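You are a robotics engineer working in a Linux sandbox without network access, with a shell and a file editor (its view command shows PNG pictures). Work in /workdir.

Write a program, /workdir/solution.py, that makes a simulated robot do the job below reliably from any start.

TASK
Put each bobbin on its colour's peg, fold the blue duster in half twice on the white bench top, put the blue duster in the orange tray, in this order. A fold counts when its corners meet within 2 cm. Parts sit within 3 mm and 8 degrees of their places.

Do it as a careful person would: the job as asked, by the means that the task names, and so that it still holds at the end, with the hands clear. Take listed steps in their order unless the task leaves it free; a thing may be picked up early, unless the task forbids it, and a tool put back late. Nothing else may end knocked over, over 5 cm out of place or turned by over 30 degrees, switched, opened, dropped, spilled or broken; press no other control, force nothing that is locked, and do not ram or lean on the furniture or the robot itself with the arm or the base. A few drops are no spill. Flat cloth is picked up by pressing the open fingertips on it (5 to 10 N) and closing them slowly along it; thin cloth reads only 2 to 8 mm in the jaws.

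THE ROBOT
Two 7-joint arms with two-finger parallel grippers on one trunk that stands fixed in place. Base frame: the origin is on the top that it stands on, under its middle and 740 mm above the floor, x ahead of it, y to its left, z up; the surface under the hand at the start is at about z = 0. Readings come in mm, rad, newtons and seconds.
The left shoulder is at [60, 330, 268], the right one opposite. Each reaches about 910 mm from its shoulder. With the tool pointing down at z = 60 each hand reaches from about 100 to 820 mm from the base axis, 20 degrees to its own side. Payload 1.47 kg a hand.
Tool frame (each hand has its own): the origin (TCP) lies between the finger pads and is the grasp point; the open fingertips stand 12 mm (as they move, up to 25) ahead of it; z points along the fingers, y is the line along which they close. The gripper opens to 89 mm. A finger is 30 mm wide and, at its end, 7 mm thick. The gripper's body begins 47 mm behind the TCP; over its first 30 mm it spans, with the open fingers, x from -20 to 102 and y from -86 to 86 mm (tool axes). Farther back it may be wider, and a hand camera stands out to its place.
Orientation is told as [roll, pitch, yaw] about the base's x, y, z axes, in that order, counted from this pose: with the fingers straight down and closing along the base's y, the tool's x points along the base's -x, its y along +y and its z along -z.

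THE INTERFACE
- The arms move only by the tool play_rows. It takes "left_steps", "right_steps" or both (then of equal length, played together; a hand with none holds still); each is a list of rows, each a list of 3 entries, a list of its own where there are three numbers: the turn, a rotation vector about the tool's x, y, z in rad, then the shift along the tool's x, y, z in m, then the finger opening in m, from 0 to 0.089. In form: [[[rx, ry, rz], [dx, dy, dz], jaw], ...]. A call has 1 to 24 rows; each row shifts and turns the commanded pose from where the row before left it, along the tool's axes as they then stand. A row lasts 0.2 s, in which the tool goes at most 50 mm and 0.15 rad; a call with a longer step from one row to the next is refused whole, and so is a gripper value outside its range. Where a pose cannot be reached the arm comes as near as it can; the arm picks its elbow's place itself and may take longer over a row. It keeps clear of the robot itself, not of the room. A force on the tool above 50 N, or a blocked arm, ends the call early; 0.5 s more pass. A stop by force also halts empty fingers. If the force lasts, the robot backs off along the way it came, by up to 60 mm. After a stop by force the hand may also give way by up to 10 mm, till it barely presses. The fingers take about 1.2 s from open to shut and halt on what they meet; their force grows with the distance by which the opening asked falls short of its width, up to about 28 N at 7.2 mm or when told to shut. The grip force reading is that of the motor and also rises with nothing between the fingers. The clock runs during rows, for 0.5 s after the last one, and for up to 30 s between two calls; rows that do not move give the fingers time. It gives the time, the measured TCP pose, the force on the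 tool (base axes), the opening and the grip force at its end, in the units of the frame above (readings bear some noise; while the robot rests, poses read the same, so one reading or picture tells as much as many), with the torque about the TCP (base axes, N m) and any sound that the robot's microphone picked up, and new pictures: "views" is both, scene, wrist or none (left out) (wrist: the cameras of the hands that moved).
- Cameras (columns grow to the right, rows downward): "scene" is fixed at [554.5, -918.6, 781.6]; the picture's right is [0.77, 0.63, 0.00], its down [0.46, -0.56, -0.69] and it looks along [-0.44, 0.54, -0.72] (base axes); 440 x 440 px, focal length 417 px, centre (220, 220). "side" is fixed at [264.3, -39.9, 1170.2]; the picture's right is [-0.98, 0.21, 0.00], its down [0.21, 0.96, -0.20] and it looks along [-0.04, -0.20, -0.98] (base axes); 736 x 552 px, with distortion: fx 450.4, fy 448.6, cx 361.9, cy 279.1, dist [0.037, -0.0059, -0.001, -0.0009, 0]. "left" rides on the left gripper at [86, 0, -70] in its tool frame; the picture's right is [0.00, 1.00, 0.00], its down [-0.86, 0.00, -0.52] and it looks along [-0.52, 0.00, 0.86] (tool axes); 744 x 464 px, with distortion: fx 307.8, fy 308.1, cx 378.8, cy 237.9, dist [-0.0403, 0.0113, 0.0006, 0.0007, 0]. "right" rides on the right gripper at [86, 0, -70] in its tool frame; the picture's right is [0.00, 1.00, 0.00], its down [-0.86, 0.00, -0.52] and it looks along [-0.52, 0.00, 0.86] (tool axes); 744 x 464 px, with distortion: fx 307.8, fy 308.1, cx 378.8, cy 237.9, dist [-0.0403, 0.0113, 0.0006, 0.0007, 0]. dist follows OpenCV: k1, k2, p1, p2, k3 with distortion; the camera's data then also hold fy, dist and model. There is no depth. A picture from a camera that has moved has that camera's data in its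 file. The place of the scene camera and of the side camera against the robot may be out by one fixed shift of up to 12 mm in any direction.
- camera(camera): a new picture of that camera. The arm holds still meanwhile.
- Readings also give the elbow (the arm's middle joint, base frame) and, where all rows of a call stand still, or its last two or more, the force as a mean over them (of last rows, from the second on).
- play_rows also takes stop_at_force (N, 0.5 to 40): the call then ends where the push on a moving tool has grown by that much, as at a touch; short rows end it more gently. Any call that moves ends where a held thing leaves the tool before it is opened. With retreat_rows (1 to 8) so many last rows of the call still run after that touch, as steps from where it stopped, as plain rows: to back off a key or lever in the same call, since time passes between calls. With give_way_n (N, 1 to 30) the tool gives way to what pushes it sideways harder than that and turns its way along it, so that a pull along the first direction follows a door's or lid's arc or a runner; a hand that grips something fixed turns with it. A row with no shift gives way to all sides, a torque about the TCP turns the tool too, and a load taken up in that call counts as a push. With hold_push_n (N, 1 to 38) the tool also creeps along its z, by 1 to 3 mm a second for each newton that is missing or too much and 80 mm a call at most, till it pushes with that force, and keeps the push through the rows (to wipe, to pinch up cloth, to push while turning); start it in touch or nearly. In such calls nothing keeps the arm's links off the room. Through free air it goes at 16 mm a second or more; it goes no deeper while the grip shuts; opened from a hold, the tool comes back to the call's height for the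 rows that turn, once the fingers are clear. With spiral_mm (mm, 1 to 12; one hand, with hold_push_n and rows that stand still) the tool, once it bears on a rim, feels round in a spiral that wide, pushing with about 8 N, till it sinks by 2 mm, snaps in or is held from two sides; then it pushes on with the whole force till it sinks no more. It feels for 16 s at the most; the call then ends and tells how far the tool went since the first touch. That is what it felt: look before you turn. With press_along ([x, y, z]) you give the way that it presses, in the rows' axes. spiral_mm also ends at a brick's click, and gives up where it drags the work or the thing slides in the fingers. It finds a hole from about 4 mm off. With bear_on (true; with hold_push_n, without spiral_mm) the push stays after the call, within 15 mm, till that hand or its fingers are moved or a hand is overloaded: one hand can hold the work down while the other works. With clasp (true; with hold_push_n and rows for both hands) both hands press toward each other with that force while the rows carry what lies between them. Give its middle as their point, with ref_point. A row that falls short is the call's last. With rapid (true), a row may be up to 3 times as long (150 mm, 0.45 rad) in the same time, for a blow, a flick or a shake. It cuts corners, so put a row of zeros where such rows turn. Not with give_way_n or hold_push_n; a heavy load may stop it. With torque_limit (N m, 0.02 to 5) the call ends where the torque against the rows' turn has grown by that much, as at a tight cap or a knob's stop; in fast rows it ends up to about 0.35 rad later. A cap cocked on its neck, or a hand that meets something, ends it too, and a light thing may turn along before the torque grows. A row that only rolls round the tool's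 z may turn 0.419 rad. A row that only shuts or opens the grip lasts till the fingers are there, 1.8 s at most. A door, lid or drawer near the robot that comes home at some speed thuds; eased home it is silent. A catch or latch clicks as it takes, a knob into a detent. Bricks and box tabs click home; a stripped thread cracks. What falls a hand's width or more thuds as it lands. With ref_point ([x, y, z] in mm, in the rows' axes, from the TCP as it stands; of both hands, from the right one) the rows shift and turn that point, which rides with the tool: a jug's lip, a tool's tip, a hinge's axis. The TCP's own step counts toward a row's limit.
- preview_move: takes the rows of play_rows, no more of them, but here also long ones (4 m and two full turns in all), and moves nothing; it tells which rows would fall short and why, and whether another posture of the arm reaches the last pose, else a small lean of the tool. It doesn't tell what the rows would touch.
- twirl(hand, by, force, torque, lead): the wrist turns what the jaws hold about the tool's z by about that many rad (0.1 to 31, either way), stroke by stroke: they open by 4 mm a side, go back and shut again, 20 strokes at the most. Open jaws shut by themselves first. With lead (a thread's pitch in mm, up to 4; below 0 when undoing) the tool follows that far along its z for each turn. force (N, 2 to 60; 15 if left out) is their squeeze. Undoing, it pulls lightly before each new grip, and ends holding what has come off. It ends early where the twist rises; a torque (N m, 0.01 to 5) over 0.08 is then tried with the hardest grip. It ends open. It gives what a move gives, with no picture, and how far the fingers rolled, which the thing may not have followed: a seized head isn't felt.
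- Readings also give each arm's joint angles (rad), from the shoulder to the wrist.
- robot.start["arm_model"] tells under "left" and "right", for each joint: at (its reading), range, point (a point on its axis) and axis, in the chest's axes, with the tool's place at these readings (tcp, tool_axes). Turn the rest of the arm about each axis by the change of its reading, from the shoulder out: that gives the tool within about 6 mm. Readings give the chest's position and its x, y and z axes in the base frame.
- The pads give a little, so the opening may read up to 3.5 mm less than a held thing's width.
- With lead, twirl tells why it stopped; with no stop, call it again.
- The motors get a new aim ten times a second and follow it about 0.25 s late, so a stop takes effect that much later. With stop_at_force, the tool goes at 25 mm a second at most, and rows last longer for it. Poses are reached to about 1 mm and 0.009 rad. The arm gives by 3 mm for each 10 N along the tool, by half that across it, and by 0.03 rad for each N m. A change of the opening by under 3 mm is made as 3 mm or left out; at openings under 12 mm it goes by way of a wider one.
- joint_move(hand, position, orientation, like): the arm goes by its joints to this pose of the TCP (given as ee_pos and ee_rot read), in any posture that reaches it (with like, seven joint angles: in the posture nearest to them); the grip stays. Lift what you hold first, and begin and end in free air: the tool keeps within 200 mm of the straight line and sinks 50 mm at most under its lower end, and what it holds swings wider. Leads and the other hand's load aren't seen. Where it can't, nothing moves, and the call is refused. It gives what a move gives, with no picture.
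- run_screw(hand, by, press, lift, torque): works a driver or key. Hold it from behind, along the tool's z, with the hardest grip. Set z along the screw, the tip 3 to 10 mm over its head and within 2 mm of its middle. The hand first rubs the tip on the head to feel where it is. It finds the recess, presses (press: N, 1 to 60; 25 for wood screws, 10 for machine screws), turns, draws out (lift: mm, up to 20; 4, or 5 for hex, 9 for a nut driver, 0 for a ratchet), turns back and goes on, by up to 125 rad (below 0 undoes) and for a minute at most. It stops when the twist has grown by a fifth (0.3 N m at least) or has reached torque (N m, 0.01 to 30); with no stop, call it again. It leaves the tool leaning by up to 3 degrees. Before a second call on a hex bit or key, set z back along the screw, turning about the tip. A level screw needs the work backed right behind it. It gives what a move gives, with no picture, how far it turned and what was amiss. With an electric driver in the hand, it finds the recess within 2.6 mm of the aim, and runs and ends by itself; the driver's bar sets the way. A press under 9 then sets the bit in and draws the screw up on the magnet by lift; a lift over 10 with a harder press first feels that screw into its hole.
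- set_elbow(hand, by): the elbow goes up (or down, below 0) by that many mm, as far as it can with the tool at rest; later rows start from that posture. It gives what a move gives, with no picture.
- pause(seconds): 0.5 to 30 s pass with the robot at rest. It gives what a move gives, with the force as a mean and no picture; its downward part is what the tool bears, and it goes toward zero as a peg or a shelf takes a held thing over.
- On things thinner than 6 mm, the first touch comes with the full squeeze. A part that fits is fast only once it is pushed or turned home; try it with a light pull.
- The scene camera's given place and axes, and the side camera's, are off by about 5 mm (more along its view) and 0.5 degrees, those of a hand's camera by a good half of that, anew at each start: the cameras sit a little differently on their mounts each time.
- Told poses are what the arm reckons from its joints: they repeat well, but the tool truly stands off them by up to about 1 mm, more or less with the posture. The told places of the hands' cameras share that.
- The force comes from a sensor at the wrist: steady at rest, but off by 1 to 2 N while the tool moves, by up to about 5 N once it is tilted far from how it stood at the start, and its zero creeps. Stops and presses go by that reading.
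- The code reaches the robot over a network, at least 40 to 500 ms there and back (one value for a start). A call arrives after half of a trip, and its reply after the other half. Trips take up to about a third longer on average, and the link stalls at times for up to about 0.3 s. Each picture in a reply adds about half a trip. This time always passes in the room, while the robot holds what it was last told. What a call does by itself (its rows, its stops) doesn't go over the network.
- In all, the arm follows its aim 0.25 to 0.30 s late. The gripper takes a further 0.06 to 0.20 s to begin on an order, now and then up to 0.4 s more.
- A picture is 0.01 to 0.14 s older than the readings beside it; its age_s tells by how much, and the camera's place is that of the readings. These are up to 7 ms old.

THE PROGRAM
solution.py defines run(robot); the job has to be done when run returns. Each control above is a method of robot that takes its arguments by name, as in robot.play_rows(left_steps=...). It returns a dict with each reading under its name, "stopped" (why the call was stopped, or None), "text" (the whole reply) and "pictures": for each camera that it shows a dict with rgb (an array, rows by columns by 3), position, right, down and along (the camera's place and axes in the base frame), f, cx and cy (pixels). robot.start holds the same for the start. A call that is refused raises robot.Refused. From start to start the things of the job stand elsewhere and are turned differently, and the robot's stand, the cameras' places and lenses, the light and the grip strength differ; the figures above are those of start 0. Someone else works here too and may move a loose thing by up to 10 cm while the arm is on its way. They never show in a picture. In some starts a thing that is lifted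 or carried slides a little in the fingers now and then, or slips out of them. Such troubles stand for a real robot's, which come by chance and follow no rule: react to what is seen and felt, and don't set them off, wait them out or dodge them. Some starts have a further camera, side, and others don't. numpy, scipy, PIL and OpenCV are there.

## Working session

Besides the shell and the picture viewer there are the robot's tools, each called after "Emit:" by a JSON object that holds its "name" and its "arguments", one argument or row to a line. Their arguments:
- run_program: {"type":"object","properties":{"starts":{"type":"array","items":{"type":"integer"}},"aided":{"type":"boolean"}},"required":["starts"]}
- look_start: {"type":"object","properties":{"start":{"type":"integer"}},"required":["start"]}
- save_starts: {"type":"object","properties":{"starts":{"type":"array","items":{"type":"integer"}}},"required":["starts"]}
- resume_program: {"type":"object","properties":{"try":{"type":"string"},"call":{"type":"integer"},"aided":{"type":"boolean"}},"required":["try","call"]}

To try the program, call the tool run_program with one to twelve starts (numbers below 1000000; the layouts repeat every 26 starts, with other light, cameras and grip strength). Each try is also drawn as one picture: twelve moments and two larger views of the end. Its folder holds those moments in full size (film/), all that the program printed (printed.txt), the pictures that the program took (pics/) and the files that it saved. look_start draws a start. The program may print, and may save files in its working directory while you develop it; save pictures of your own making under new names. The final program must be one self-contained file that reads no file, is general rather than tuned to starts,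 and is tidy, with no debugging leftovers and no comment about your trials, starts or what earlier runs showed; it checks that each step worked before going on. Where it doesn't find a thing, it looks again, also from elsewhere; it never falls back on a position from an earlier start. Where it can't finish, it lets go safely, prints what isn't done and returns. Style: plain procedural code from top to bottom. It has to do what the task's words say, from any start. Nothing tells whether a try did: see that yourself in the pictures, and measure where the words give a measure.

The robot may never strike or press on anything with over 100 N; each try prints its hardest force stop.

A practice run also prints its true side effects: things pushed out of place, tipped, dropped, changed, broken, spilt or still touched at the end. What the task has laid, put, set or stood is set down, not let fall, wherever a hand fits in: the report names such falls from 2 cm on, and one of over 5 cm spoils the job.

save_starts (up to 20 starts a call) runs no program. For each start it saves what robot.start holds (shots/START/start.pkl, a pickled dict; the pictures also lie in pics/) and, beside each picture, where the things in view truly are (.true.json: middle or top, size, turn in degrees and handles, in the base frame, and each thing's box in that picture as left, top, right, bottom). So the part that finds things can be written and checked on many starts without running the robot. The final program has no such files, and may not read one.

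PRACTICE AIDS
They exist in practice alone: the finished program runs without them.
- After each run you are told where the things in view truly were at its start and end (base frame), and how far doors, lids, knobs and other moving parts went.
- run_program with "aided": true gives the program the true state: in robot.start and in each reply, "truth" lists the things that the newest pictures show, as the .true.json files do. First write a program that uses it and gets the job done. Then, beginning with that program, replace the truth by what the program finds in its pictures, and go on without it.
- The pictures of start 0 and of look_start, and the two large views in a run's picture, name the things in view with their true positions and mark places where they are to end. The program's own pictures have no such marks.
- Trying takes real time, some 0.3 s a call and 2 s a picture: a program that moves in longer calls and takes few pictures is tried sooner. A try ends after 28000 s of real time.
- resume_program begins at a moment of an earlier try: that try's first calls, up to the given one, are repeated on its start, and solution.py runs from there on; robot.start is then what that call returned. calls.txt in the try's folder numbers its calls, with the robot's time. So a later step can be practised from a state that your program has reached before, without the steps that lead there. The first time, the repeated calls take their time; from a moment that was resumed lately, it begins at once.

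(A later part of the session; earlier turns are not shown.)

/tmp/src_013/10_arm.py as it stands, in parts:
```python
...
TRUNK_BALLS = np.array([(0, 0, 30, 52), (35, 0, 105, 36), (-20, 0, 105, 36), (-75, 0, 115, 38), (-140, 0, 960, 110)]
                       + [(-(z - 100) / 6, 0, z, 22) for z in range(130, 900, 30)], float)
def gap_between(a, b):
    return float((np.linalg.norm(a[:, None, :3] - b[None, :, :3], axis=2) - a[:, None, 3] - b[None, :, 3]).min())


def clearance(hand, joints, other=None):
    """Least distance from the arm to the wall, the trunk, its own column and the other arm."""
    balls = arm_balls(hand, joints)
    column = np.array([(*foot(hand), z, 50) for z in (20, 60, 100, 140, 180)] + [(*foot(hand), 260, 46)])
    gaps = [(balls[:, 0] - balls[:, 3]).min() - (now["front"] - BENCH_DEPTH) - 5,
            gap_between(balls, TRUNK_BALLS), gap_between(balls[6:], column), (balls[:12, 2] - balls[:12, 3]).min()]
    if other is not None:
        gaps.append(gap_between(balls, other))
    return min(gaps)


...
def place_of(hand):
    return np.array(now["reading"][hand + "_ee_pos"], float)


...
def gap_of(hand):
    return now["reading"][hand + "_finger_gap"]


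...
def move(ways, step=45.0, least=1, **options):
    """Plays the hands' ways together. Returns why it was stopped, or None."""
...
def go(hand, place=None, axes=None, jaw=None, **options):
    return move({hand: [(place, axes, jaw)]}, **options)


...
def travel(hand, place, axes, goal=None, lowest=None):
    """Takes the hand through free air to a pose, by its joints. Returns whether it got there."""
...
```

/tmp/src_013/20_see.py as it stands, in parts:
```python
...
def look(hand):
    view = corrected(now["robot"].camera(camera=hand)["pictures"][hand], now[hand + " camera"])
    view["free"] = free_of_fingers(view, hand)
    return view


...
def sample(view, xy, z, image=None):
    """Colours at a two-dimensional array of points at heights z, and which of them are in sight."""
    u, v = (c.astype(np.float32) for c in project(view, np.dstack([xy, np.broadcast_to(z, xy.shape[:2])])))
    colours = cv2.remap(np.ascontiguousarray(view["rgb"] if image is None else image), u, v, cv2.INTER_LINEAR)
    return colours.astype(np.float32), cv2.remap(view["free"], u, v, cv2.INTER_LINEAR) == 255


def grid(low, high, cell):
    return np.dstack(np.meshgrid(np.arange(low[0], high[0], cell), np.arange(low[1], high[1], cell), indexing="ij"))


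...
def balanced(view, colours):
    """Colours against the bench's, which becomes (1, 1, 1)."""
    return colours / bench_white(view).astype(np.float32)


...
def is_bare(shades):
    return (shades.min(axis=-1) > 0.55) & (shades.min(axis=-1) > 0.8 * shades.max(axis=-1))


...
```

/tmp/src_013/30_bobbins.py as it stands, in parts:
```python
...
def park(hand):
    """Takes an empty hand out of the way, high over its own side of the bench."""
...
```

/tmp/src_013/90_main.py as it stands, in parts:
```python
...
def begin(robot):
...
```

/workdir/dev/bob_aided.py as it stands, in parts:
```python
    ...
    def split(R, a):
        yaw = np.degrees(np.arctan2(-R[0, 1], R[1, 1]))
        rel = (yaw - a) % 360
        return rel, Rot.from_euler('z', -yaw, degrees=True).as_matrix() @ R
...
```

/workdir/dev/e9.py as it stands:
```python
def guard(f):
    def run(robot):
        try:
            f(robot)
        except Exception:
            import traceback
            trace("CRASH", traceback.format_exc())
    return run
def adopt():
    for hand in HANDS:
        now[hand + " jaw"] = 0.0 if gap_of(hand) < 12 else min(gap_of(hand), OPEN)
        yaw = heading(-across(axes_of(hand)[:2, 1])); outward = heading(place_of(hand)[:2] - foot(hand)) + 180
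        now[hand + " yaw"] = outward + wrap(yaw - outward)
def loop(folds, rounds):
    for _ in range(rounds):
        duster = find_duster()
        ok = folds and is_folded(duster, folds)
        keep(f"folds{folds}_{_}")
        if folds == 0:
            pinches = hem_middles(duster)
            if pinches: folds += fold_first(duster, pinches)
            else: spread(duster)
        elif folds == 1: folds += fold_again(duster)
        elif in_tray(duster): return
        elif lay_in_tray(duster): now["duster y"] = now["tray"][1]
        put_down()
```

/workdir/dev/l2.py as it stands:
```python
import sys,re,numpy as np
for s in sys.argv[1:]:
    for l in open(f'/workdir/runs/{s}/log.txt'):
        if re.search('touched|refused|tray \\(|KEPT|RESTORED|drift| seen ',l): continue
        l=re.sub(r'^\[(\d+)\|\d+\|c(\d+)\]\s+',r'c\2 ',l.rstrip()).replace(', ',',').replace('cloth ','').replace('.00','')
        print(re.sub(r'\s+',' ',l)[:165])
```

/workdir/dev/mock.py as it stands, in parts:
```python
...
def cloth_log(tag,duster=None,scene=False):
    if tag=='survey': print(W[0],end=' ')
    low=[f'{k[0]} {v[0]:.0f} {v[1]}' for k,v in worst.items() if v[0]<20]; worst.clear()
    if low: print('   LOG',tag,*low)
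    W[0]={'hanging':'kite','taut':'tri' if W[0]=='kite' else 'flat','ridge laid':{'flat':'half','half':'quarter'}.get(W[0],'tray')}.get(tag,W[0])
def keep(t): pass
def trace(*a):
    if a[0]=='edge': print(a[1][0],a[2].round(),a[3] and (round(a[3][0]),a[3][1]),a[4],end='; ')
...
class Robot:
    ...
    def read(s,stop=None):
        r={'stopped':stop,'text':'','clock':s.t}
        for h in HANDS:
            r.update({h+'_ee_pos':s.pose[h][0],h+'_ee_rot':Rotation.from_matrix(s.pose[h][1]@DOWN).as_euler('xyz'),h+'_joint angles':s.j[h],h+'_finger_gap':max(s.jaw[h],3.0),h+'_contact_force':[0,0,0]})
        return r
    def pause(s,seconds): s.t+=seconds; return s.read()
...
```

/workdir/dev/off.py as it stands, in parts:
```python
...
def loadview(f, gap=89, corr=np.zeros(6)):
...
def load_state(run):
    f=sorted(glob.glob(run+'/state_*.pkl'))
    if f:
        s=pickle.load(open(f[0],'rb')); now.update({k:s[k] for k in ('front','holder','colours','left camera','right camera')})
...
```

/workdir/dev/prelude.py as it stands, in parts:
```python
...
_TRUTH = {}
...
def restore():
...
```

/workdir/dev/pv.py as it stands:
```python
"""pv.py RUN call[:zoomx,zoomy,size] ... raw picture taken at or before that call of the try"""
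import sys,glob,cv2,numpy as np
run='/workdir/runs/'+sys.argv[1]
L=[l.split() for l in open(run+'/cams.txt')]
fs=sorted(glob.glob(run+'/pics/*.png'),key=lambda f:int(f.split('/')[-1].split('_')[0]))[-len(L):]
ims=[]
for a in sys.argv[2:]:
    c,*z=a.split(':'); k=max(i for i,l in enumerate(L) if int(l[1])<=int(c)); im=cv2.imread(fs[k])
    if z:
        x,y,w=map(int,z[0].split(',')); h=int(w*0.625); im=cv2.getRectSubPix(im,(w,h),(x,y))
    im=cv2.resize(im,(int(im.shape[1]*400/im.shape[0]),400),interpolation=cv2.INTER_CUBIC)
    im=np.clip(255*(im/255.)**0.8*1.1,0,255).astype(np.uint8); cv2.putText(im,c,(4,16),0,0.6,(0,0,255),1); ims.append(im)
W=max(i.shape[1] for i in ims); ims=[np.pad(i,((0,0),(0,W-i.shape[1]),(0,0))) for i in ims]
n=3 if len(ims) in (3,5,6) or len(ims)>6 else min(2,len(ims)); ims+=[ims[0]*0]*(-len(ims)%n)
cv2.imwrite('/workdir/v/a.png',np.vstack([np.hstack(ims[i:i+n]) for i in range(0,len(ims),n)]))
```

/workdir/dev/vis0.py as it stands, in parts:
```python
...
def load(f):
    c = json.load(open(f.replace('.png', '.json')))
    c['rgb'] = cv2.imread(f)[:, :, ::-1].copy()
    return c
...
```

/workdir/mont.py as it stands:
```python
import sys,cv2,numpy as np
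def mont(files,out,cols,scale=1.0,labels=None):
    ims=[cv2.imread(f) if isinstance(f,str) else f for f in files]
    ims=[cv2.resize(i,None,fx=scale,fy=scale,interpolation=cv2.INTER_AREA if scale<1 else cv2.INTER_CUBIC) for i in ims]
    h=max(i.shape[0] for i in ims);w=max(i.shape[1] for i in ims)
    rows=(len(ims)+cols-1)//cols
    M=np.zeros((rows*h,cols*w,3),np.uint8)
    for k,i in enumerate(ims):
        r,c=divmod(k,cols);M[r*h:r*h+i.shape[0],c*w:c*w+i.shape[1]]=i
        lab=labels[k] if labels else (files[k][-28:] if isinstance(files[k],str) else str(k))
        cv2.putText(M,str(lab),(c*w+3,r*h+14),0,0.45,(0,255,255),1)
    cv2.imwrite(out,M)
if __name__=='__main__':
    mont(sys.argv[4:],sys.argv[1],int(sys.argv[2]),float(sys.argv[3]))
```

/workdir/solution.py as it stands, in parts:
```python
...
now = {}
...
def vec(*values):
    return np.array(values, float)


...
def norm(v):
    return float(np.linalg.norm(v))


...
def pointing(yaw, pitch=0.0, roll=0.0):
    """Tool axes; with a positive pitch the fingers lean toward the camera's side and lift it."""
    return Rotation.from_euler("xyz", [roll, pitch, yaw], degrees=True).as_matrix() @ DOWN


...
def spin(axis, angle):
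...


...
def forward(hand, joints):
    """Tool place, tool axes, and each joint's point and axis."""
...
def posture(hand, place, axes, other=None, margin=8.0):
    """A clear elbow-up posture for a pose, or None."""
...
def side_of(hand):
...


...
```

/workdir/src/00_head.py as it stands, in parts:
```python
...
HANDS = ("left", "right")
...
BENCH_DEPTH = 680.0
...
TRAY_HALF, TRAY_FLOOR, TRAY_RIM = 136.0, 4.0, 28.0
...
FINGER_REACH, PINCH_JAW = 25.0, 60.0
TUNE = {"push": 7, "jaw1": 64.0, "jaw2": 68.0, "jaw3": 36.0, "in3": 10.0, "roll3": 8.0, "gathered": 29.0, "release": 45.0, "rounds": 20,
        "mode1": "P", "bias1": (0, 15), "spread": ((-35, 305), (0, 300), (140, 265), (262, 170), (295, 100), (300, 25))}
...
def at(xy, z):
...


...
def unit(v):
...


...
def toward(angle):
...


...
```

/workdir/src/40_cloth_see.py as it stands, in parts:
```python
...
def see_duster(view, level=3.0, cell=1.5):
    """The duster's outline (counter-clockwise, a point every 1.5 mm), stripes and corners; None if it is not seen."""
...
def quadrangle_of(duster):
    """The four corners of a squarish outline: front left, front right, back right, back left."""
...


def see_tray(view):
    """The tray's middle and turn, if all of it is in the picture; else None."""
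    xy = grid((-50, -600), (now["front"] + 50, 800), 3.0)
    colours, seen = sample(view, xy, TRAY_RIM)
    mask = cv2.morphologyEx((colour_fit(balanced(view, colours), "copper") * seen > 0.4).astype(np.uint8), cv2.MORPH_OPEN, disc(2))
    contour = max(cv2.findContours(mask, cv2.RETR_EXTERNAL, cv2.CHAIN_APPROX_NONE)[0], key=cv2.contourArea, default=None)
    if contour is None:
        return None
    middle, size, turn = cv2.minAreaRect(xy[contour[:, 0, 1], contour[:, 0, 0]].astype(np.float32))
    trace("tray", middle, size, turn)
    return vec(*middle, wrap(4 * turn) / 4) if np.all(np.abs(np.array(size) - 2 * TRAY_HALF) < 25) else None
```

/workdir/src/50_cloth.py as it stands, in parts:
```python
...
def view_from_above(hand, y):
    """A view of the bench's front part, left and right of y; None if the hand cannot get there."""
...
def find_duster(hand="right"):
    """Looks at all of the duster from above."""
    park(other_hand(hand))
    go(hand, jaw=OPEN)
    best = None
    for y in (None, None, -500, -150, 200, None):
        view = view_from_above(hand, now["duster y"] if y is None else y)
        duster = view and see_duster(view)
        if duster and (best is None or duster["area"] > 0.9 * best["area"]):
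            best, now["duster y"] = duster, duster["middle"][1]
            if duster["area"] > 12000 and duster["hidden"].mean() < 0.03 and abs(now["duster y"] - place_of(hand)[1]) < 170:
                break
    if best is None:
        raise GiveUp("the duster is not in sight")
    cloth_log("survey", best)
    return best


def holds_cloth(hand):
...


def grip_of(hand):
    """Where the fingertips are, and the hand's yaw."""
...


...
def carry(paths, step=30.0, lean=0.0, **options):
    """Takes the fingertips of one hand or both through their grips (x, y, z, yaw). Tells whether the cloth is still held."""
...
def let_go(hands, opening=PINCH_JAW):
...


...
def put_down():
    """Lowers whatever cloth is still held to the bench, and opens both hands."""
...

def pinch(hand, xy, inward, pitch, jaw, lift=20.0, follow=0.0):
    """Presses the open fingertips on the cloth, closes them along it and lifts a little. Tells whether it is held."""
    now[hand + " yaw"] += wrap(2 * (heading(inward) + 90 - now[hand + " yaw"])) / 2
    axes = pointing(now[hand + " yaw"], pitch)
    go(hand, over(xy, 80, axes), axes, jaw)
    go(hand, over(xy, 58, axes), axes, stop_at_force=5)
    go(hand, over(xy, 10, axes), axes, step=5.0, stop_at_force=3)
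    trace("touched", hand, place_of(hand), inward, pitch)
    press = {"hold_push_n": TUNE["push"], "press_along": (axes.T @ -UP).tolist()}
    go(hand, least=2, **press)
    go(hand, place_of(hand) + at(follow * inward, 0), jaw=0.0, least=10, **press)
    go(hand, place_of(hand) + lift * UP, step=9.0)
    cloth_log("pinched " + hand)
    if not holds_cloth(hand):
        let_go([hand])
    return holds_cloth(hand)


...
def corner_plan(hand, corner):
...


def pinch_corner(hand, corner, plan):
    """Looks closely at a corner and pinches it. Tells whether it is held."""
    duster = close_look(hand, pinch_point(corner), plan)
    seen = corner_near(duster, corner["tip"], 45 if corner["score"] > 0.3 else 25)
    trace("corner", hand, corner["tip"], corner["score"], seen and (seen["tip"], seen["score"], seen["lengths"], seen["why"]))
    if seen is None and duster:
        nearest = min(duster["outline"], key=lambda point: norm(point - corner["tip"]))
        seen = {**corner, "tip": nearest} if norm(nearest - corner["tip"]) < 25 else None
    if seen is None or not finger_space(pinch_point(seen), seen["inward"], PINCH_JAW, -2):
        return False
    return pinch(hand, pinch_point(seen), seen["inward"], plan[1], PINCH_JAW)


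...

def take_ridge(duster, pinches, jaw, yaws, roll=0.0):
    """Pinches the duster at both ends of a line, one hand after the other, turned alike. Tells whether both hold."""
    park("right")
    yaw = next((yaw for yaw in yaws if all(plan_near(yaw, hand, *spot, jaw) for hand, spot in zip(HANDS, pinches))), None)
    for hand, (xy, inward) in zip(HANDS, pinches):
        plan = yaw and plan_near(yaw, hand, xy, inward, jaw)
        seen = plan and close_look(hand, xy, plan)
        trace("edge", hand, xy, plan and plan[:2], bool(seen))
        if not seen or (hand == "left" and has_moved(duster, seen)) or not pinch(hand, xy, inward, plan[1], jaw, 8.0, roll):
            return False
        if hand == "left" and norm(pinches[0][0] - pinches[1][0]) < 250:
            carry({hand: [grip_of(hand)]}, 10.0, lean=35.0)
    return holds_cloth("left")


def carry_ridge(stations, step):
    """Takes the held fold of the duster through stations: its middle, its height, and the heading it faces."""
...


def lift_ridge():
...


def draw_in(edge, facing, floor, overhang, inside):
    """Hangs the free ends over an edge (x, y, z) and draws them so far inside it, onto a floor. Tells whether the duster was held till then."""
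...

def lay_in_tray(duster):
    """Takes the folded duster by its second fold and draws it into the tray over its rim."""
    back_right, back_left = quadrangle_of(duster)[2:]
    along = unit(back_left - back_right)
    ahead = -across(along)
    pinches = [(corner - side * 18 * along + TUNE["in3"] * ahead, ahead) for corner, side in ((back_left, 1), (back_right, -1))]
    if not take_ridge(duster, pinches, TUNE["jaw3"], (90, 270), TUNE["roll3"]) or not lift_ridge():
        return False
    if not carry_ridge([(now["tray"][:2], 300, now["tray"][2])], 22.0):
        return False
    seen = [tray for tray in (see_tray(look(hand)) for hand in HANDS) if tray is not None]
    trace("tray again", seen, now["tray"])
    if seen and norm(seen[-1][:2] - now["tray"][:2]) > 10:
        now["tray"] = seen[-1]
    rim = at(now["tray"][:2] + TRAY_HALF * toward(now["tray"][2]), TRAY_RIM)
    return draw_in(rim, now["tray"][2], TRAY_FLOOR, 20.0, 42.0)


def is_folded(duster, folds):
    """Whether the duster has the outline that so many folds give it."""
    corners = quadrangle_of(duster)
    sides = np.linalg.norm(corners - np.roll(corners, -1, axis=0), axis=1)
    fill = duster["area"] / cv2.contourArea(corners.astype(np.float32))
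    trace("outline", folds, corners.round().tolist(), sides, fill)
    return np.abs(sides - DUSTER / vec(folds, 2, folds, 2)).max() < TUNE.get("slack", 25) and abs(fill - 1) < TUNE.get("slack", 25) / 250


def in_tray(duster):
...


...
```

```bash
cd /workdir && cat dev/off.py | head -30; cat > dev/t30.py <<'EOF'
import pickle,glob,sys
exec(open('/workdir/solution.py').read().split('_STATES.append')[0])
s=pickle.load(open('runs/020_start6/state_end.pkl','rb')); now.update(s)
print(now['right arm']['range'].round(2).tolist())
tcp,tool,points,axes=forward('right',now['right arm']['at']); print([round(norm(p-tcp)) for p in points])
for front,y in ((450,-270),(450,-200),(500,-330),(500,-220),(500,-120),(500,-20)):
    now['front']=front; out=[]
    for yaw in (90,270):
      for lam in (0,20,40):
        best=None
        for rho in range(20,91,5):
            ax=spin(vec(0,1,0),np.radians(rho))@spin(vec(1,0,0),np.radians(lam))@pointing(yaw)
            q=posture('right',vec(front+5,y,0)-25*ax[:,2],ax)
            if q is not None: best=rho
        out.append((yaw,lam,best))
    print(front,y,out, ax[:,2].round(2))
EOF
python3 dev/t30.py
```

```text
import sys, glob, json, pickle, os
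src=''.join(open(f).read() for f in sorted(glob.glob('/workdir/src/*.py')))
def trace(*a): print(*a)
exec(src)
np.set_printoptions(precision=2,suppress=True,linewidth=200)
read_arm_model(pickle.load(open('/workdir/shots/0/start.pkl','rb')))
now['front']=500.0
def truth(i):
    T = {}
    for j in (i%26, i%26 + 26):
        for f in glob.glob(f'/workdir/shots/{j}/pics/*.true.json'):
            for t in json.load(open(f))['things']: T[t['name']] = t
    return T
def loadview(f, gap=89, corr=np.zeros(6)):
    c = json.load(open(f.replace('.png', '.json')))
    c['rgb'] = cv2.imread(f)[:, :, ::-1].copy()
    v = corrected(c, corr)
    if 'scene' in f or 'side' in f:
        v['free']=np.full(c['rgb'].shape[:2],255,np.uint8); return v
    cam=np.array([[0,1,0],[-0.8554,0,-0.518],[-0.518,0,0.8554]]).T
    R=v['frame']@cam.T; p=v['place']-R@[86,0,-70]
    now['reading']={'right_ee_pos':p,'right_ee_rot':Rotation.from_matrix(R@DOWN).as_euler('xyz'),'right_finger_gap':gap}
    v['free']=free_of_fingers(v,'right'); v['tcp']=p; v['tool']=R
    return v
sys.path.insert(0,'/workdir')
from mont import mont
def load_state(run):
    f=sorted(glob.glob(run+'/state_*.pkl'))
    if f:
        s=pickle.load(open(f[0],'rb')); now.update({k:s[k] for k in ('front','holder','colours','left camera','right camera')})
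[[-3.05, 3.05], [-2.02, 2.06], [-3.05, 3.05], [-0.05, 3.16], [-3.05, 3.05], [-1.66, 3.11], [-3.05, 3.05]]
[400, 400, 549, 514, 258, 258, 150]
450 -270 [(90, 0, 45), (90, 20, 40), (90, 40, 30), (270, 0, 45), (270, 20, 40), (270, 40, 30)] [-0.8  0.6 -0. ]
450 -200 [(90, 0, 45), (90, 20, 40), (90, 40, 30), (270, 0, 45), (270, 20, 40), (270, 40, 30)] [-0.8  0.6 -0. ]
500 -330 [(90, 0, 45), (90, 20, 40), (90, 40, 30), (270, 0, 45), (270, 20, 40), (270, 40, 30)] [-0.8  0.6 -0. ]
500 -220 [(90, 0, 45), (90, 20, 40), (90, 40, 30), (270, 0, 45), (270, 20, 40), (270, 40, 30)] [-0.8  0.6 -0. ]
500 -120 [(90, 0, 45), (90, 20, 40), (90, 40, 30), (270, 0, 45), (270, 20, 40), (270, 40, 30)] [-0.8  0.6 -0. ]
500 -20 [(90, 0, 40), (90, 20, 40), (90, 40, 30), (270, 0, 40), (270, 20, 40), (270, 40, 30)] [-0.8  0.6 -0. ]
```

View /workdir/start0/pics/000_scene.png

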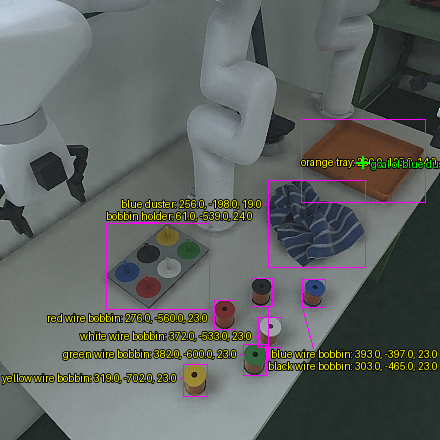

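```bash
cd /workdir && python3 - <<'EOF'
p='src/10_arm.py'; s=open(p).read()
s=s.replace('''    gaps = [(balls[:, 0] - balls[:, 3]).min() - (now["front"] - BENCH_DEPTH) - 5,
            gap_between(balls, TRUNK_BALLS), gap_between(balls[6:], column), (balls[:12, 2] - balls[:12, 3]).min()]''',
'''    off_bench = np.maximum(balls[:12, 2], balls[:12, 0] - now["front"]) - balls[:12, 3]
    gaps = [(balls[:, 0] - balls[:, 3]).min() - (now["front"] - BENCH_DEPTH) - 5,
            gap_between(balls, TRUNK_BALLS), gap_between(balls[6:], column), off_bench.min()]''')
open(p,'w').write(s)
EOF
python3 build.py >/dev/null; sed -i 's/for yaw in (90,270)/for yaw in (90,)/; s/(0,20,40)/(0,20,-20)/' dev/t30.py; python3 dev/t30.py | tail -6
```

```text
450 -270 [(90, 0, 70), (90, 20, 80), (90, -20, 70)] [-0.9 -0.3 -0. ]
450 -200 [(90, 0, 70), (90, 20, 80), (90, -20, 65)] [-0.9 -0.3 -0. ]
500 -330 [(90, 0, 60), (90, 20, 60), (90, -20, 60)] [-0.9 -0.3 -0. ]
500 -220 [(90, 0, 55), (90, 20, 65), (90, -20, 55)] [-0.9 -0.3 -0. ]
500 -120 [(90, 0, 50), (90, 20, 60), (90, -20, 45)] [-0.9 -0.3 -0. ]
500 -20 [(90, 0, 40), (90, 20, 55), (90, -20, 30)] [-0.9 -0.3 -0. ]
```

```bash
cd /workdir && cat > dev/t31.py <<'EOF'
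exec(open('dev/off.py').read())
def see_front(view):
    xy = grid((now["front"] - 25, view["place"][1] - 300), (now["front"] + 25, view["place"][1] + 300), 1.0)
    colours, seen = sample(view, xy, 0)
    shades = balanced(view, colours).mean(axis=2)
    columns = seen.all(axis=0) & is_bare(balanced(view, colours))[:8].all(axis=0)
    drop = -np.diff(shades[:, columns].mean(axis=1))
    weights = np.maximum(drop - drop.max() / 2, 0)
    return float(weights @ (xy[1:, 0, 0] - 0.5) / weights.sum()), columns.sum(), drop.max()
for run in sorted(glob.glob('runs/013_start*')):
    load_state(run)
    L=[l.split() for l in open(run+'/cams.txt')]
    fs=sorted(glob.glob(run+'/pics/*.png'),key=lambda f:int(f.split('/')[-1].split('_')[0]))[-len(L):]
    out=[]
    for f,l in zip(fs,L):
        if l[2]=='right' and float(l[4])>85:
            v=loadview(f,corr=now['right camera'])
            if abs(v['tcp'][0]-now['front']+60)<15 and v['tcp'][2]>330 and abs(v['tool'][0,0]-1)<0.05: out.append(round(see_front(v)[0],1))
    print(run[-7:],now['front'],out[:8])
EOF
python3 dev/t31.py 2>&1 | tail -14
```

```text
start12 452.5 [460.0, 460.0, 459.8, 460.3, 459.4, 459.6, 461.2, 459.9]
start13 494.5 [508.3, 509.4, 508.4, 508.2, 508.4, 508.2, 507.9, 508.3]
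start14 503.5 [512.6, 512.6, 512.6]
start17 503.5 [511.2, 511.3, 511.1, 511.9, 511.0, 511.0, 511.3, 511.2]
start19 449.5 [459.1, 458.5, 458.8, 458.7, 457.1, 458.7, 460.7, 458.4]
_start2 452.5 [461.7, 461.6, 461.8, 461.4, 461.5, 461.7, 461.8, 461.7]
start21 455.5 [461.0, 461.4, 461.3, 461.1, 460.8, 461.3, 461.3, 461.1]
start25 500.5 [509.9, 509.8, 510.0, 509.8, 509.3, 509.5, 509.8, 509.9]
start36 503.5 [510.9, 510.9, 510.7, 511.0, 510.9, 509.3, 510.5, 510.9]
start41 503.5 []
_start6 503.5 [510.1, 510.2, 510.2, 510.2, 510.6, 510.4, 510.2, 508.5]
_start9 452.5 [460.5, 460.3, 460.5, 460.2, 459.4, 460.8, 461.5, 460.6]
```

```bash
cd /workdir && python3 -c "
import json,glob
for f in glob.glob('shots/6/pics/*.true.json'):
    for t in json.load(open(f))['things']:
        if 'top' in t['name'] or 'tray' in t['name']: print({k:v for k,v in t.items() if k!='box'})
" | sort -u | cut -c1-220
cat > dev/x10.py <<'EOF'
def spread_true():
    c = np.array(_TRUTH['blue duster']['own_corners'], float)
    return round(max(norm((a - b)[:2]) for a in c for b in c)), round(max(norm(a - b) for a in c for b in c))
def lay_forward(y):
    path = ((256, 200), (236, 168), (186, 148), (136, 110), (96, 60), (71, 25), (51, 12))
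    stations = [(vec(now["front"] - back, y), z, 0.0) for back, z in path]
    carry_ridge(stations[:1], 20.0); now["robot"].pause(seconds=1.5); cloth_log("hangs")
    carry_ridge(stations[1:], 16.0); cloth_log("laid")
    let_go(HANDS, 45.0)
@guard
def run(robot):
    begin(robot); restore(); adopt()
    lay_forward(-170); put_down()
    travel("right", vec(545, -420, 100), pointing(180)); go("right", jaw=0.0); go("right", vec(545, -420, 15))
    go("right", vec(490, -420, 15), step=3.0, stop_at_force=3); trace("edge touch", place_of("right") - (15, 0, 25))
    go("right", vec(545, -420, 15)); go("right", vec(545, -420, 110))
    d = find_duster(); is_folded(d, 2); trace("SPREAD", spread_true()); keep("end")
EOF
python3 build.py dev/e9.py dev/x10.py runs/020_start6/state_folds1_1.pkl
```

```text
{'name': 'cloth tray', 'top': [310.0, 175.0, 4.0], 'size': [266.0, 266.0], 'yaw': 90.0}
{'name': 'orange tray', 'centre': [310.0, 175.0, 14.0], 'size': [272.0, 272.0, 28.0], 'yaw': 90.0, 'tilt': 0, 'foot_top_z': [0.0, 28.0]}
{'name': 'white bench top', 'top': [160.0, -210.0, 0.0], 'size': [1280.0, 680.0], 'yaw': 90.0}
runs/020_start6/state_folds1_1.pkl call [('295', '496.1', 'joint_move'), ('296', '496.3', 'camera')]
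1787 lines
```

Emit:
{"name": "resume_program", "arguments": {
  "try": "020_start6",
  "call": 323,
  "aided": true
}}

```text
start 6: the program ran to its end; ended at 595 s after 22 calls; force stops 0; side effects: none; picture: runs/028_start6/film.png
truly, at the start (base frame, mm): bobbin holder middle [65.0, -575.0, 24.0], turned -81.0 degrees; red wire bobbin middle [318.0, -352.0, 23.0], turned 164.0 degrees; white wire bobbin middle [199.0, -453.0, 23.0], turned 115.0 degrees; green wire bobbin middle [412.0, -632.0, 23.0], turned 101.0 degrees; blue wire bobbin middle [197.0, -535.0, 23.0], turned -91.0 degrees; black wire bobbin middle [240.0, -322.0, 23.0], turned -150.0 degrees; yellow wire bobbin middle [413.0, -450.0, 23.0], turned 79.0 degrees; blue duster middle [370.0, -168.0, 22.0], its own corners [[358.0, -209.0, 1.0], [272.0, -123.0, 1.0], [432.0, -167.0, 1.0], [373.0, -247.0, 14.0]], 21% lying open; white bench top top [160.0, -210.0, 0.0], turned 90.0 degrees; cloth tray top [310.0, 175.0, 4.0], turned 90.0 degrees; orange tray middle [310.0, 175.0, 14.0], turned 90.0 degrees
truly, at the end (base frame, mm): bobbin holder middle [65.0, -575.0, 24.0], turned -80.0 degrees; red wire bobbin middle [20.0, -514.0, 33.0], turned 66.0 degrees; white wire bobbin middle [32.0, -581.0, 33.0], turned 56.0 degrees; green wire bobbin middle [43.0, -647.0, 33.0], turned 54.0 degrees; blue wire bobbin middle [87.0, -502.0, 33.0], turned -115.0 degrees; black wire bobbin middle [99.0, -570.0, 33.0], turned 113.0 degrees; yellow wire bobbin middle [110.0, -637.0, 33.0], turned 20.0 degrees; blue duster middle [393.0, -178.0, 4.0], its own corners [[312.0, -266.0, 1.0], [304.0, -266.0, 14.0], [293.0, -271.0, 7.0], [306.0, -272.0, 11.0]], 26% lying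 open; white bench top top [160.0, -210.0, 0.0], turned 90.0 degrees; cloth tray top [310.0, 175.0, 4.0], turned 90.0 degrees
```

```bash
cd /workdir && python3 dev/l2.py 028_start6; python3 dev/pv.py 028_start6 999:372,200,500
```

```text
c3 hangs ((249,-258,35),(227,-263,47),(238,-268,35),(238,-269,43)) 0.06 top 235 l=[247,-92,200]/3.5 r=[247,-250,201]/4.4
c5 laid ((309,-264,1),(301,-263,14),(290,-268,7),(303,-269,11)) 0.22 top 53 l=[454,-92,12]/3.5 r=[453,-248,15]/4.8
c16 edge touch [ 509.7 -420.3 -9.3]
c22 survey ((312,-266,1),(304,-266,14),(293,-271,7),(306,-272,11)) 0.26 top 24
c22 outline 2 ((480,-80),(478,-276),(291,-273),(291,-83)) [196.4 186.7 189.4 188.6] 1.08
c22 SPREAD (20,21)
```

View /workdir/v/a.png

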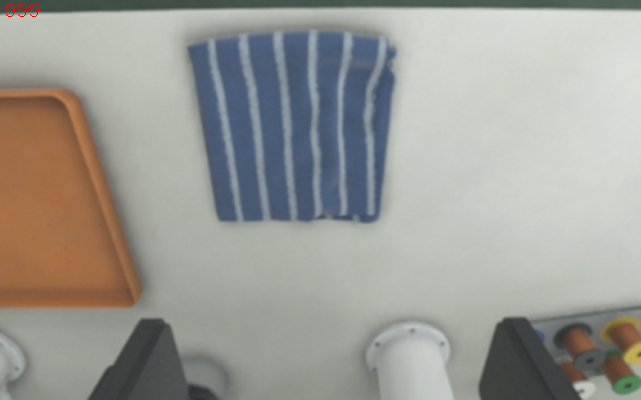

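```bash
cd /workdir && python3 - <<'EOF'
p='src/40_cloth_see.py'; s=open(p).read()
s=s.replace('''def see_tray(view):''','''def see_front(view):
    """The x of the bench's very edge."""
    xy = grid((now["front"] - 25, view["place"][1] - 300), (now["front"] + 30, view["place"][1] + 300), 1.0)
    colours, seen = sample(view, xy, 0)
    shades = balanced(view, colours)
    drop = -np.diff(shades[:, seen.all(axis=0) & is_bare(shades[:8]).all(axis=0)].sum(axis=(1, 2)))
    weights = np.maximum(drop - drop.max() / 2, 1e-6)
    return float(weights @ (xy[1:, 0, 0] - 0.5) / weights.sum())


def see_tray(view):''')
open(p,'w').write(s)
p='src/50_cloth.py'; s=open(p).read()
s=s.replace('''def pinch(hand, xy, inward, pitch, jaw, lift=20.0, follow=0.0):''','''def pinch(hand, xy, inward, pitch, jaw, lift=20.0):''')
s=s.replace('''    go(hand, place_of(hand) + at(follow * inward, 0), jaw=0.0, least=10, **press)
''','''    go(hand, jaw=0.0, least=10, **press)
''')
s=s.replace("def take_ridge(duster, pinches, jaw, yaws, roll=0.0):","def take_ridge(duster, pinches, jaw, yaws):").replace("jaw, 8.0, roll):","jaw, 8.0):")
a=s.index('def lay_in_tray'); b=s.index('def is_folded')
s=s[:a]+'''def slide_over_edge(diagonal):
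    """Draws the folded duster along its diagonal till its fold juts out over the edge. Gives the edge (x, y) at the fold's right end."""
    for _ in range(3):
        view = view_from_above("right", grip_of("left")[1] - 190)
        duster = view and see_duster(view)
        if not duster:
            return None
        edge, end = see_front(view), quadrangle_of(duster)[1]
        short = edge + TUNE["jut"] - duster["outline"][np.abs(duster["outline"][:, 1] - end[1] - 25) < 12, 0].max()
        trace("jut", edge, end, short); cloth_log("jut", duster)
        if short < 5:
            return vec(edge, end[1] + 22)
        if not carry({"left": [vec(*(grip_of("left")[:2] + short * diagonal / diagonal[0]), 12, now["left yaw"])]}, 8.0, lean=20.0):
            return None
    return None


def take_at_edge(edge):
    """With the right hand, takes cloth that juts out over the edge by its faces, one finger under it. Tells whether it is held."""
    go("right", jaw=70.0)
    for roll in (55, 48, 40):
        axes = spin(vec(0, 1, 0), np.radians(roll)) @ pointing(90)
        place, now["right yaw"] = at(edge, 0) + (2, 0, 7) - FINGER_REACH * axes[:, 2], 90.0
        if posture("right", place + (22, 0, -16), axes) is not None and travel("right", place + (22, 0, 95), axes):
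            look("right")
            if not move({"right": [(place + (22, 0, -16), axes, None), (place + (0, 0, -16), axes, None)]}, stop_at_force=6):
                look("right")
                go("right", place, axes, 0.0, least=10)
            trace("scoop", roll, gap_of("right"), now["reading"]["right_contact_force"]); look("right"); cloth_log("scooped")
            break
    return holds_cloth("right")


def lay_in_tray(duster):
    """Takes the folded duster by its second fold and draws it into the tray over its rim."""
    front_left, _, back_right, _ = quadrangle_of(duster)
    corner = {"tip": front_left, "inward": unit(back_right - front_left), "score": 1.0}
    park("right")
    plan = corner_plan("left", corner)
    edge = slide_over_edge(-corner["inward"]) if plan and pinch_corner("left", corner, plan) else None
    if edge is None or not take_at_edge(edge) or not lift_ridge():
        return False
    if not carry_ridge([(now["tray"][:2], 300, now["tray"][2])], 22.0):
        return False
    seen = [tray for tray in (see_tray(look(hand)) for hand in HANDS) if tray is not None]
    trace("tray again", seen, now["tray"])
    if seen and norm(seen[-1][:2] - now["tray"][:2]) > 10:
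        now["tray"] = seen[-1]
    rim = at(now["tray"][:2] + TRAY_HALF * toward(now["tray"][2]), TRAY_RIM)
    return draw_in(rim, now["tray"][2], TRAY_FLOOR, 20.0, 42.0)


'''+s[b:]
open(p,'w').write(s)
p='src/00_head.py'; s=open(p).read()
s=s.replace('"jaw3": 36.0, "in3": 10.0, "roll3": 8.0,','"jut": 26.0,')
open(p,'w').write(s)
EOF
cat > dev/x11.py <<'EOF'
def spread_true():
    c = np.array(_TRUTH['blue duster']['own_corners'], float)
    return round(max(norm((a - b)[:2]) for a in c for b in c)), round(max(norm(a - b) for a in c for b in c))
@guard
def run(robot):
    begin(robot); restore(); adopt()
    d = find_duster(); lay_in_tray(d); put_down(); now["duster y"] = now["tray"][1]
    d = find_duster(); is_folded(d, 2); trace("SPREAD", spread_true(), in_tray(d))
EOF
python3 build.py dev/e9.py dev/x11.py runs/028_start6/state_end.pkl
```

```text
runs/028_start6/state_end.pkl call [('344', '594.7', 'joint_move'), ('345', '594.9', 'camera')]
1822 lines
```

Emit:
{"name": "resume_program", "arguments": {
  "try": "028_start6",
  "call": 345,
  "aided": true
}}

```text
start 6: the program ran to its end; ended at 689 s after 53 calls; force stops 0; side effects: none; picture: runs/029_start6/film.png
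truly, at the start (base frame, mm): bobbin holder middle [65.0, -575.0, 24.0], turned -81.0 degrees; red wire bobbin middle [318.0, -352.0, 23.0], turned 164.0 degrees; white wire bobbin middle [199.0, -453.0, 23.0], turned 115.0 degrees; green wire bobbin middle [412.0, -632.0, 23.0], turned 101.0 degrees; blue wire bobbin middle [197.0, -535.0, 23.0], turned -91.0 degrees; black wire bobbin middle [240.0, -322.0, 23.0], turned -150.0 degrees; yellow wire bobbin middle [413.0, -450.0, 23.0], turned 79.0 degrees; blue duster middle [370.0, -168.0, 22.0], its own corners [[358.0, -209.0, 1.0], [272.0, -123.0, 1.0], [432.0, -167.0, 1.0], [373.0, -247.0, 14.0]], 21% lying open; white bench top top [160.0, -210.0, 0.0], turned 90.0 degrees; cloth tray top [310.0, 175.0, 4.0], turned 90.0 degrees; orange tray middle [310.0, 175.0, 14.0], turned 90.0 degrees
truly, at the end (base frame, mm): bobbin holder middle [65.0, -575.0, 24.0], turned -80.0 degrees; red wire bobbin middle [20.0, -514.0, 33.0], turned 66.0 degrees; white wire bobbin middle [32.0, -581.0, 33.0], turned 56.0 degrees; green wire bobbin middle [43.0, -647.0, 33.0], turned 54.0 degrees; blue wire bobbin middle [87.0, -502.0, 33.0], turned -115.0 degrees; black wire bobbin middle [99.0, -570.0, 33.0], turned 113.0 degrees; yellow wire bobbin middle [110.0, -637.0, 33.0], turned 20.0 degrees; blue duster middle [281.0, 186.0, 9.0], its own corners [[386.0, 89.0, 12.0], [360.0, 111.0, 5.0], [390.0, 118.0, 9.0], [384.0, 92.0, 5.0]], 27% lying open; white bench top top [160.0, -210.0, 0.0], turned 90.0 degrees; cloth tray top [310.0, 175.0, 4.0], turned 90.0 degrees; orange tray middle [310.0, 175.0, 14.0], turned 90.0 degrees
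```

```bash
cd /workdir && python3 dev/l2.py 029_start6; awk '{printf "%s:%s ",$2,$3}' runs/029_start6/cams.txt
```

```text
c4 survey ((312,-266,1),(304,-266,14),(293,-271,7),(306,-272,11)) 0.26 top 24
c9 corner left [478.8 -79.9] 1 ([481.8 -74.2],0.79,(102,120),(92,7.63,2.41))
c16 pinched left ((332,-247,1),(326,-245,14),(315,-250,8),(328,-251,11)) 0.24 top 39 l=[468,-92,20]/3.5
c18 jut 511.46 [ 500.3 -252. ] 23.98
c18 jut ((332,-247,1),(326,-245,14),(315,-250,8),(328,-250,11)) 0.24 top 39 l=[468,-92,20]/3.5
c21 jut 511.20 [ 539.6 -229. ] -9.47
c21 jut ((369,-238,1),(363,-236,14),(352,-242,6),(364,-243,11)) 0.25 top 34 l=[492,-67,12]/3.5
c28 scoop 48 5.90 (-0.70,-0.20,1.30)
c30 scooped ((370,-238,1),(366,-238,14),(356,-243,4),(364,-245,8)) 0.24 top 34 l=[492,-67,12]/3.5 r=[513,-207,8]/5.9
c34 tray again ([308.5 177. 0. ]) [313. 178.5 0. ]
c37 ridge hangs ((478,76,88),(474,105,86),(479,98,73),(469,87,84)) 0.06 top 277 l=[479,250,236]/3.5 r=[479,107,237]/5.3
c40 ridge laid ((387,89,12),(359,110,5),(389,117,8),(384,91,5)) 0.22 top 59 l=[246,249,18]/3.5 r=[245,109,19]/5.3
c53 survey ((386,89,12),(360,111,5),(390,118,9),(384,92,5)) 0.27 top 43
c53 outline 2 ((372,283),(380,91),(179,91),(164,266)) [192.1 200.6 175.9 209.2] 1.11
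c53 SPREAD (34,35) False
4:right 9:left 16:scene 18:right 21:right 25:right 27:right 29:right 30:scene 33:left 34:right 37:scene 40:scene 53:right 
```

```bash
cd /workdir && python3 dev/pv.py 029_start6 21:300,150,400 27 29 34 37:350,170,180 53:372,190,340
```

```text
(no output)
```

View /workdir/v/a.png

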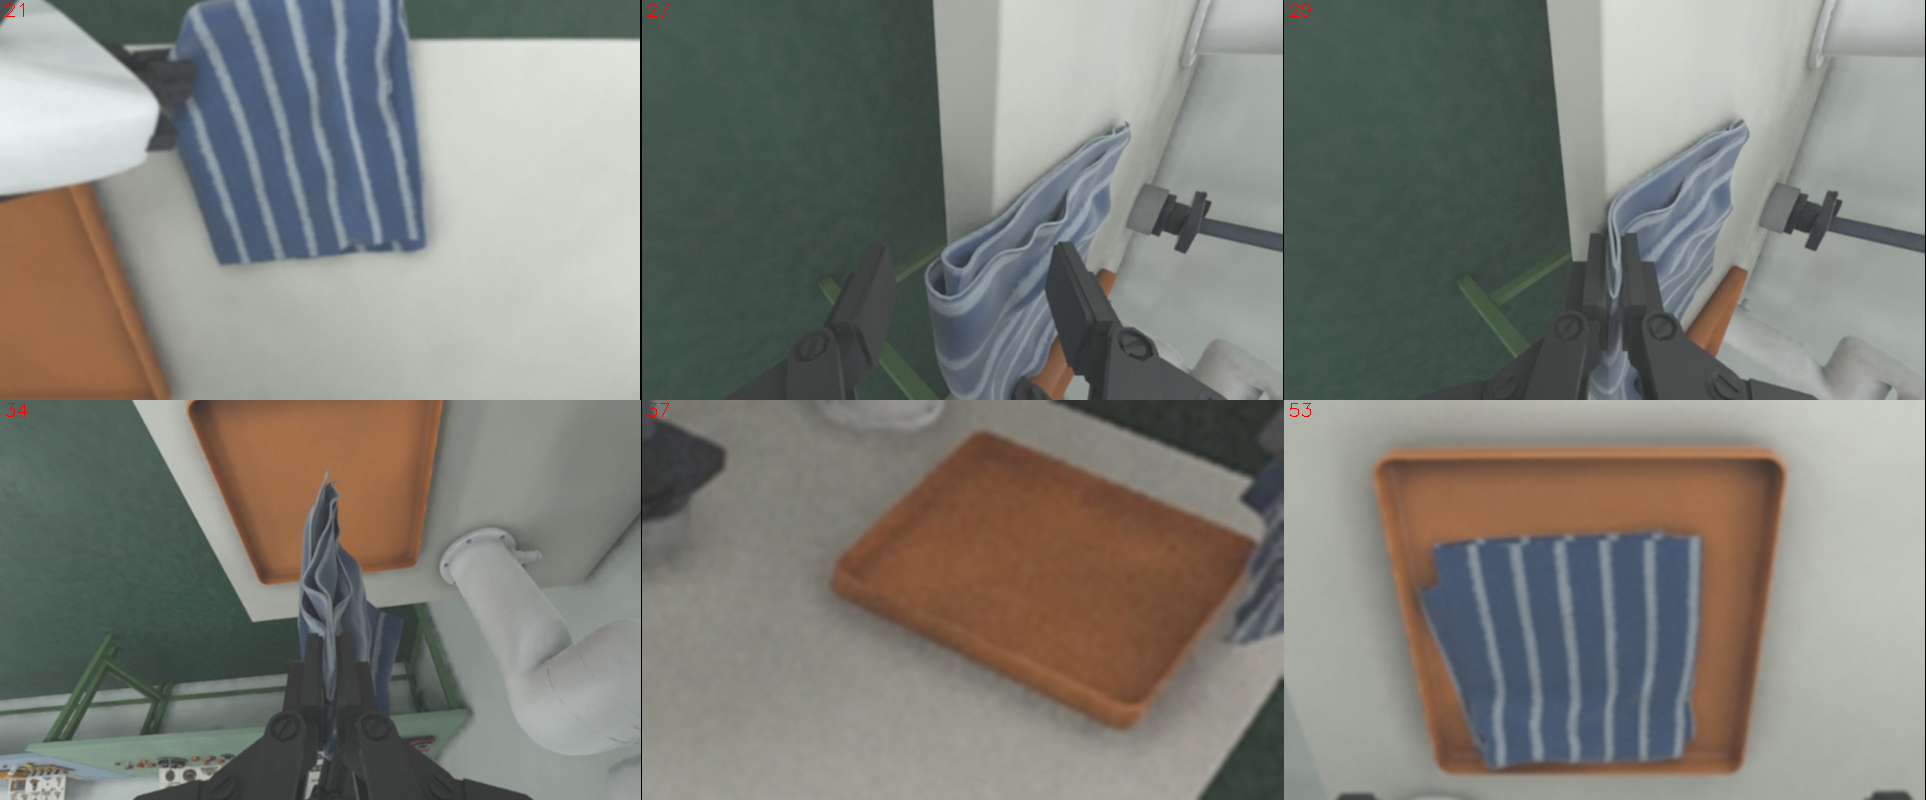

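```bash
cd /workdir && cat > dev/t30.py <<'EOF'
import pickle,glob,sys
exec(open('/workdir/solution.py').read().split('_STATES.append')[0])
s=pickle.load(open('runs/020_start6/state_end.pkl','rb')); now.update(s)
for hand,front,y in (('left',460,-80),('left',460,-50),('left',510,-30),('left',510,0),('left',510,75),('right',460,-220),('right',510,-170),('right',510,-140),('right',510,-75)):
    now['front']=front-8; out=[]
    for lam in (0,15,25,35,45):
        best=None
        for rho in range(20,91,5):
            ax=spin(vec(0,1,0),np.radians(rho))@spin(vec(-side_of(hand),0,0),np.radians(lam))@pointing(180+90*side_of(hand))
            if all(posture(hand,vec(front+dx,y,z)-25*ax[:,2],ax) is not None for dx,z in ((24,-10),(24,80))): best=rho
        out.append((lam,best))
    print(hand,front,y,out)
EOF
python3 dev/t30.py; python3 - <<'EOF'
import json,glob
for i in range(26):
    T={}
    for j in (i,i+26):
        for f in glob.glob(f'/workdir/shots/{j}/pics/*.true.json'):
            for t in json.load(open(f))['things']: T[t['name']]=t
    h=T.get('bobbin holder'); t=T.get('orange tray') or T.get('cloth tray')
    print(i, t and [int(x) for x in (t.get('centre') or t['top'])[:2]], h and ([int(x) for x in h['centre'][:2]], int(h['yaw'])), end='; ')
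EOF
```

```text
left 460 -80 [(0, 35), (15, 45), (25, 55), (35, 70), (45, 90)]
left 460 -50 [(0, 40), (15, 50), (25, 60), (35, 75), (45, 90)]
left 510 -30 [(0, 30), (15, 40), (25, 50), (35, 60), (45, 70)]
left 510 0 [(0, 30), (15, 45), (25, 50), (35, 60), (45, 75)]
left 510 75 [(0, 40), (15, 50), (25, 55), (35, 65), (45, 80)]
right 460 -220 [(0, 60), (15, 65), (25, 70), (35, 80), (45, 90)]
right 510 -170 [(0, 45), (15, 50), (25, 55), (35, 65), (45, 75)]
right 510 -140 [(0, 45), (15, 50), (25, 55), (35, 65), (45, 75)]
right 510 -75 [(0, 40), (15, 50), (25, 55), (35, 65), (45, 80)]
0 [260, 125] ([61, -539], 91); 1 [260, 125] ([31, -593], 45); 2 [260, 125] ([42, -574], 119); 3 [260, 125] ([25, -517], 52); 4 [310, 275] ([160, -516], -129); 5 [310, 175] ([126, -522], -145); 6 [310, 175] ([65, -575], -81); 7 [260, 125] ([89, -621], -140); 8 [260, 125] ([70, -502], 153); 9 [260, 125] ([64, -642], 82); 10 [310, 275] ([99, -523], 143); 11 [310, 275] ([225, -561], -120); 12 [260, 125] ([18, -554], 76); 13 [310, 175] ([93, -564], 70); 14 [310, 175] ([185, -574], -92); 15 [310, 375] ([37, -172], 177); 16 [260, 125] ([50, -543], 74); 17 [310, 175] ([167, -542], 75); 18 [310, 175] ([113, -576], 95); 19 [260, 125] ([26, -576], -73); 20 [260, 125] ([53, -534], 19); 21 [260, 125] ([20, -535], 27); 22 [310, 175] ([85, -573], -124); 23 [310, 175] ([67, -500], 22); 24 [310, 475] ([188, -115], -6); 25 [310, 175] ([150, -571], -28); 
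```

```bash
cd /workdir && python3 - <<'EOF'
p='src/50_cloth.py'; s=open(p).read()
a=s.index('def slide_over_edge'); b=s.index('    if not carry_ridge([(now["tray"][:2], 300')
s=s[:a]+'''def fold_ends(duster):
    """The two points of the second fold, which lies in front, at which the hands take it."""
    outline, corners = duster["outline"], quadrangle_of(duster)
    ys = [corners[0][1] - 32, corners[1][1] + 32]
    return [vec(outline[np.abs(outline[:, 1] - y) < 12, 0].max(), y) for y in ys]


def slide_over_edge(duster):
    """Draws the folded duster along its diagonal, by the corner that joins all its layers, till its fold juts out over the edge."""
    front_left, _, back_right, _ = quadrangle_of(duster)
    corner = {"tip": front_left, "inward": unit(back_right - front_left), "score": 1.0}
    short = now["edge"] + TUNE["jut"] - np.mean(fold_ends(duster), axis=0)[0]
    park("right")
    plan = corner_plan("left", corner)
    if plan and pinch_corner("left", corner, plan, 8.0):
        shift = (short - TUNE["drawn"]) * corner["inward"] / corner["inward"][0]
        carry({"left": [grip_of("left") + (*shift, 0, 0)]}, 8.0)
        cloth_log("slid")
        let_go(["left"])


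def take_at_edge(ends):
    """Takes a fold that juts out over the edge by its faces, with one finger of each hand under it. Tells whether both hold."""
    poses = {}
    for hand, (_, y) in zip(HANDS, ends):
        go(hand, jaw=70.0)
        for roll in (55, 50, 45):
            axes = spin(vec(0, 1, 0), np.radians(roll)) @ spin(vec(-side_of(hand), 0, 0), np.radians(30)) @ pointing(90)
            place = vec(now["edge"] + 7, y, 10) - FINGER_REACH * axes[:, 2]
            if posture(hand, place + (18, 0, -18), axes) is not None and travel(hand, place + (18, 0, 90), axes):
                poses[hand], now[hand + " yaw"] = (place, axes), 90.0
                trace("edge pose", hand, roll, place)
                break
    if len(poses) == 2 and not move({hand: [(place + (out, 0, -18), axes, None) for out in (18, 0)]
                                     for hand, (place, axes) in poses.items()}, stop_at_force=6):
        look("left"); look("right")
        move({hand: [(*pose, 0.0)] for hand, pose in poses.items()}, least=10)
        trace("scoop", *[(gap_of(h), now["reading"][h + "_contact_force"]) for h in HANDS]); look("left"); look("right"); cloth_log("scooped")
    return all(holds_cloth(hand) for hand in HANDS)


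def lay_in_tray(ends):
    """Takes the folded duster by its second fold and draws it into the tray over its rim."""
    if not take_at_edge(ends) or not lift_ridge():
        return False
'''+s[b:]
s=s.replace('def pinch_corner(hand, corner, plan):','def pinch_corner(hand, corner, plan, lift=20.0):').replace('seen["inward"], plan[1], PINCH_JAW)','seen["inward"], plan[1], PINCH_JAW, lift)')
s=s.replace('''            best, now["duster y"] = duster, duster["middle"][1]
''','''            best, now["duster y"], now["edge"] = duster, duster["middle"][1], see_front(view)
''')
s=s.replace('TRAY_FLOOR, 20.0, 42.0)','TRAY_FLOOR, 20.0, 28.0)')
open(p,'w').write(s)
p='src/00_head.py'; s=open(p).read()
s=s.replace('"jut": 26.0,','"jut": 30.0, "drawn": 17.0,')
open(p,'w').write(s)
EOF
cat > dev/x11.py <<'EOF'
def spread_true():
    c = np.array(_TRUTH['blue duster']['own_corners'], float)
    return round(max(norm((a - b)[:2]) for a in c for b in c)), round(max(norm(a - b) for a in c for b in c))
@guard
def run(robot):
    begin(robot); restore(); adopt()
    d = find_duster(); trace("ends", now["edge"], fold_ends(d)); slide_over_edge(d); put_down()
    d = find_duster(); is_folded(d, 2); trace("ends", now["edge"], fold_ends(d)); keep("jut")
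    lay_in_tray(fold_ends(d)); put_down(); now["duster y"] = now["tray"][1]
    d = find_duster(); is_folded(d, 2); trace("SPREAD", spread_true(), in_tray(d))
EOF
python3 build.py dev/e9.py dev/x11.py runs/028_start6/state_end.pkl
```

```text
runs/028_start6/state_end.pkl call [('344', '594.7', 'joint_move'), ('345', '594.9', 'camera')]
1827 lines
```

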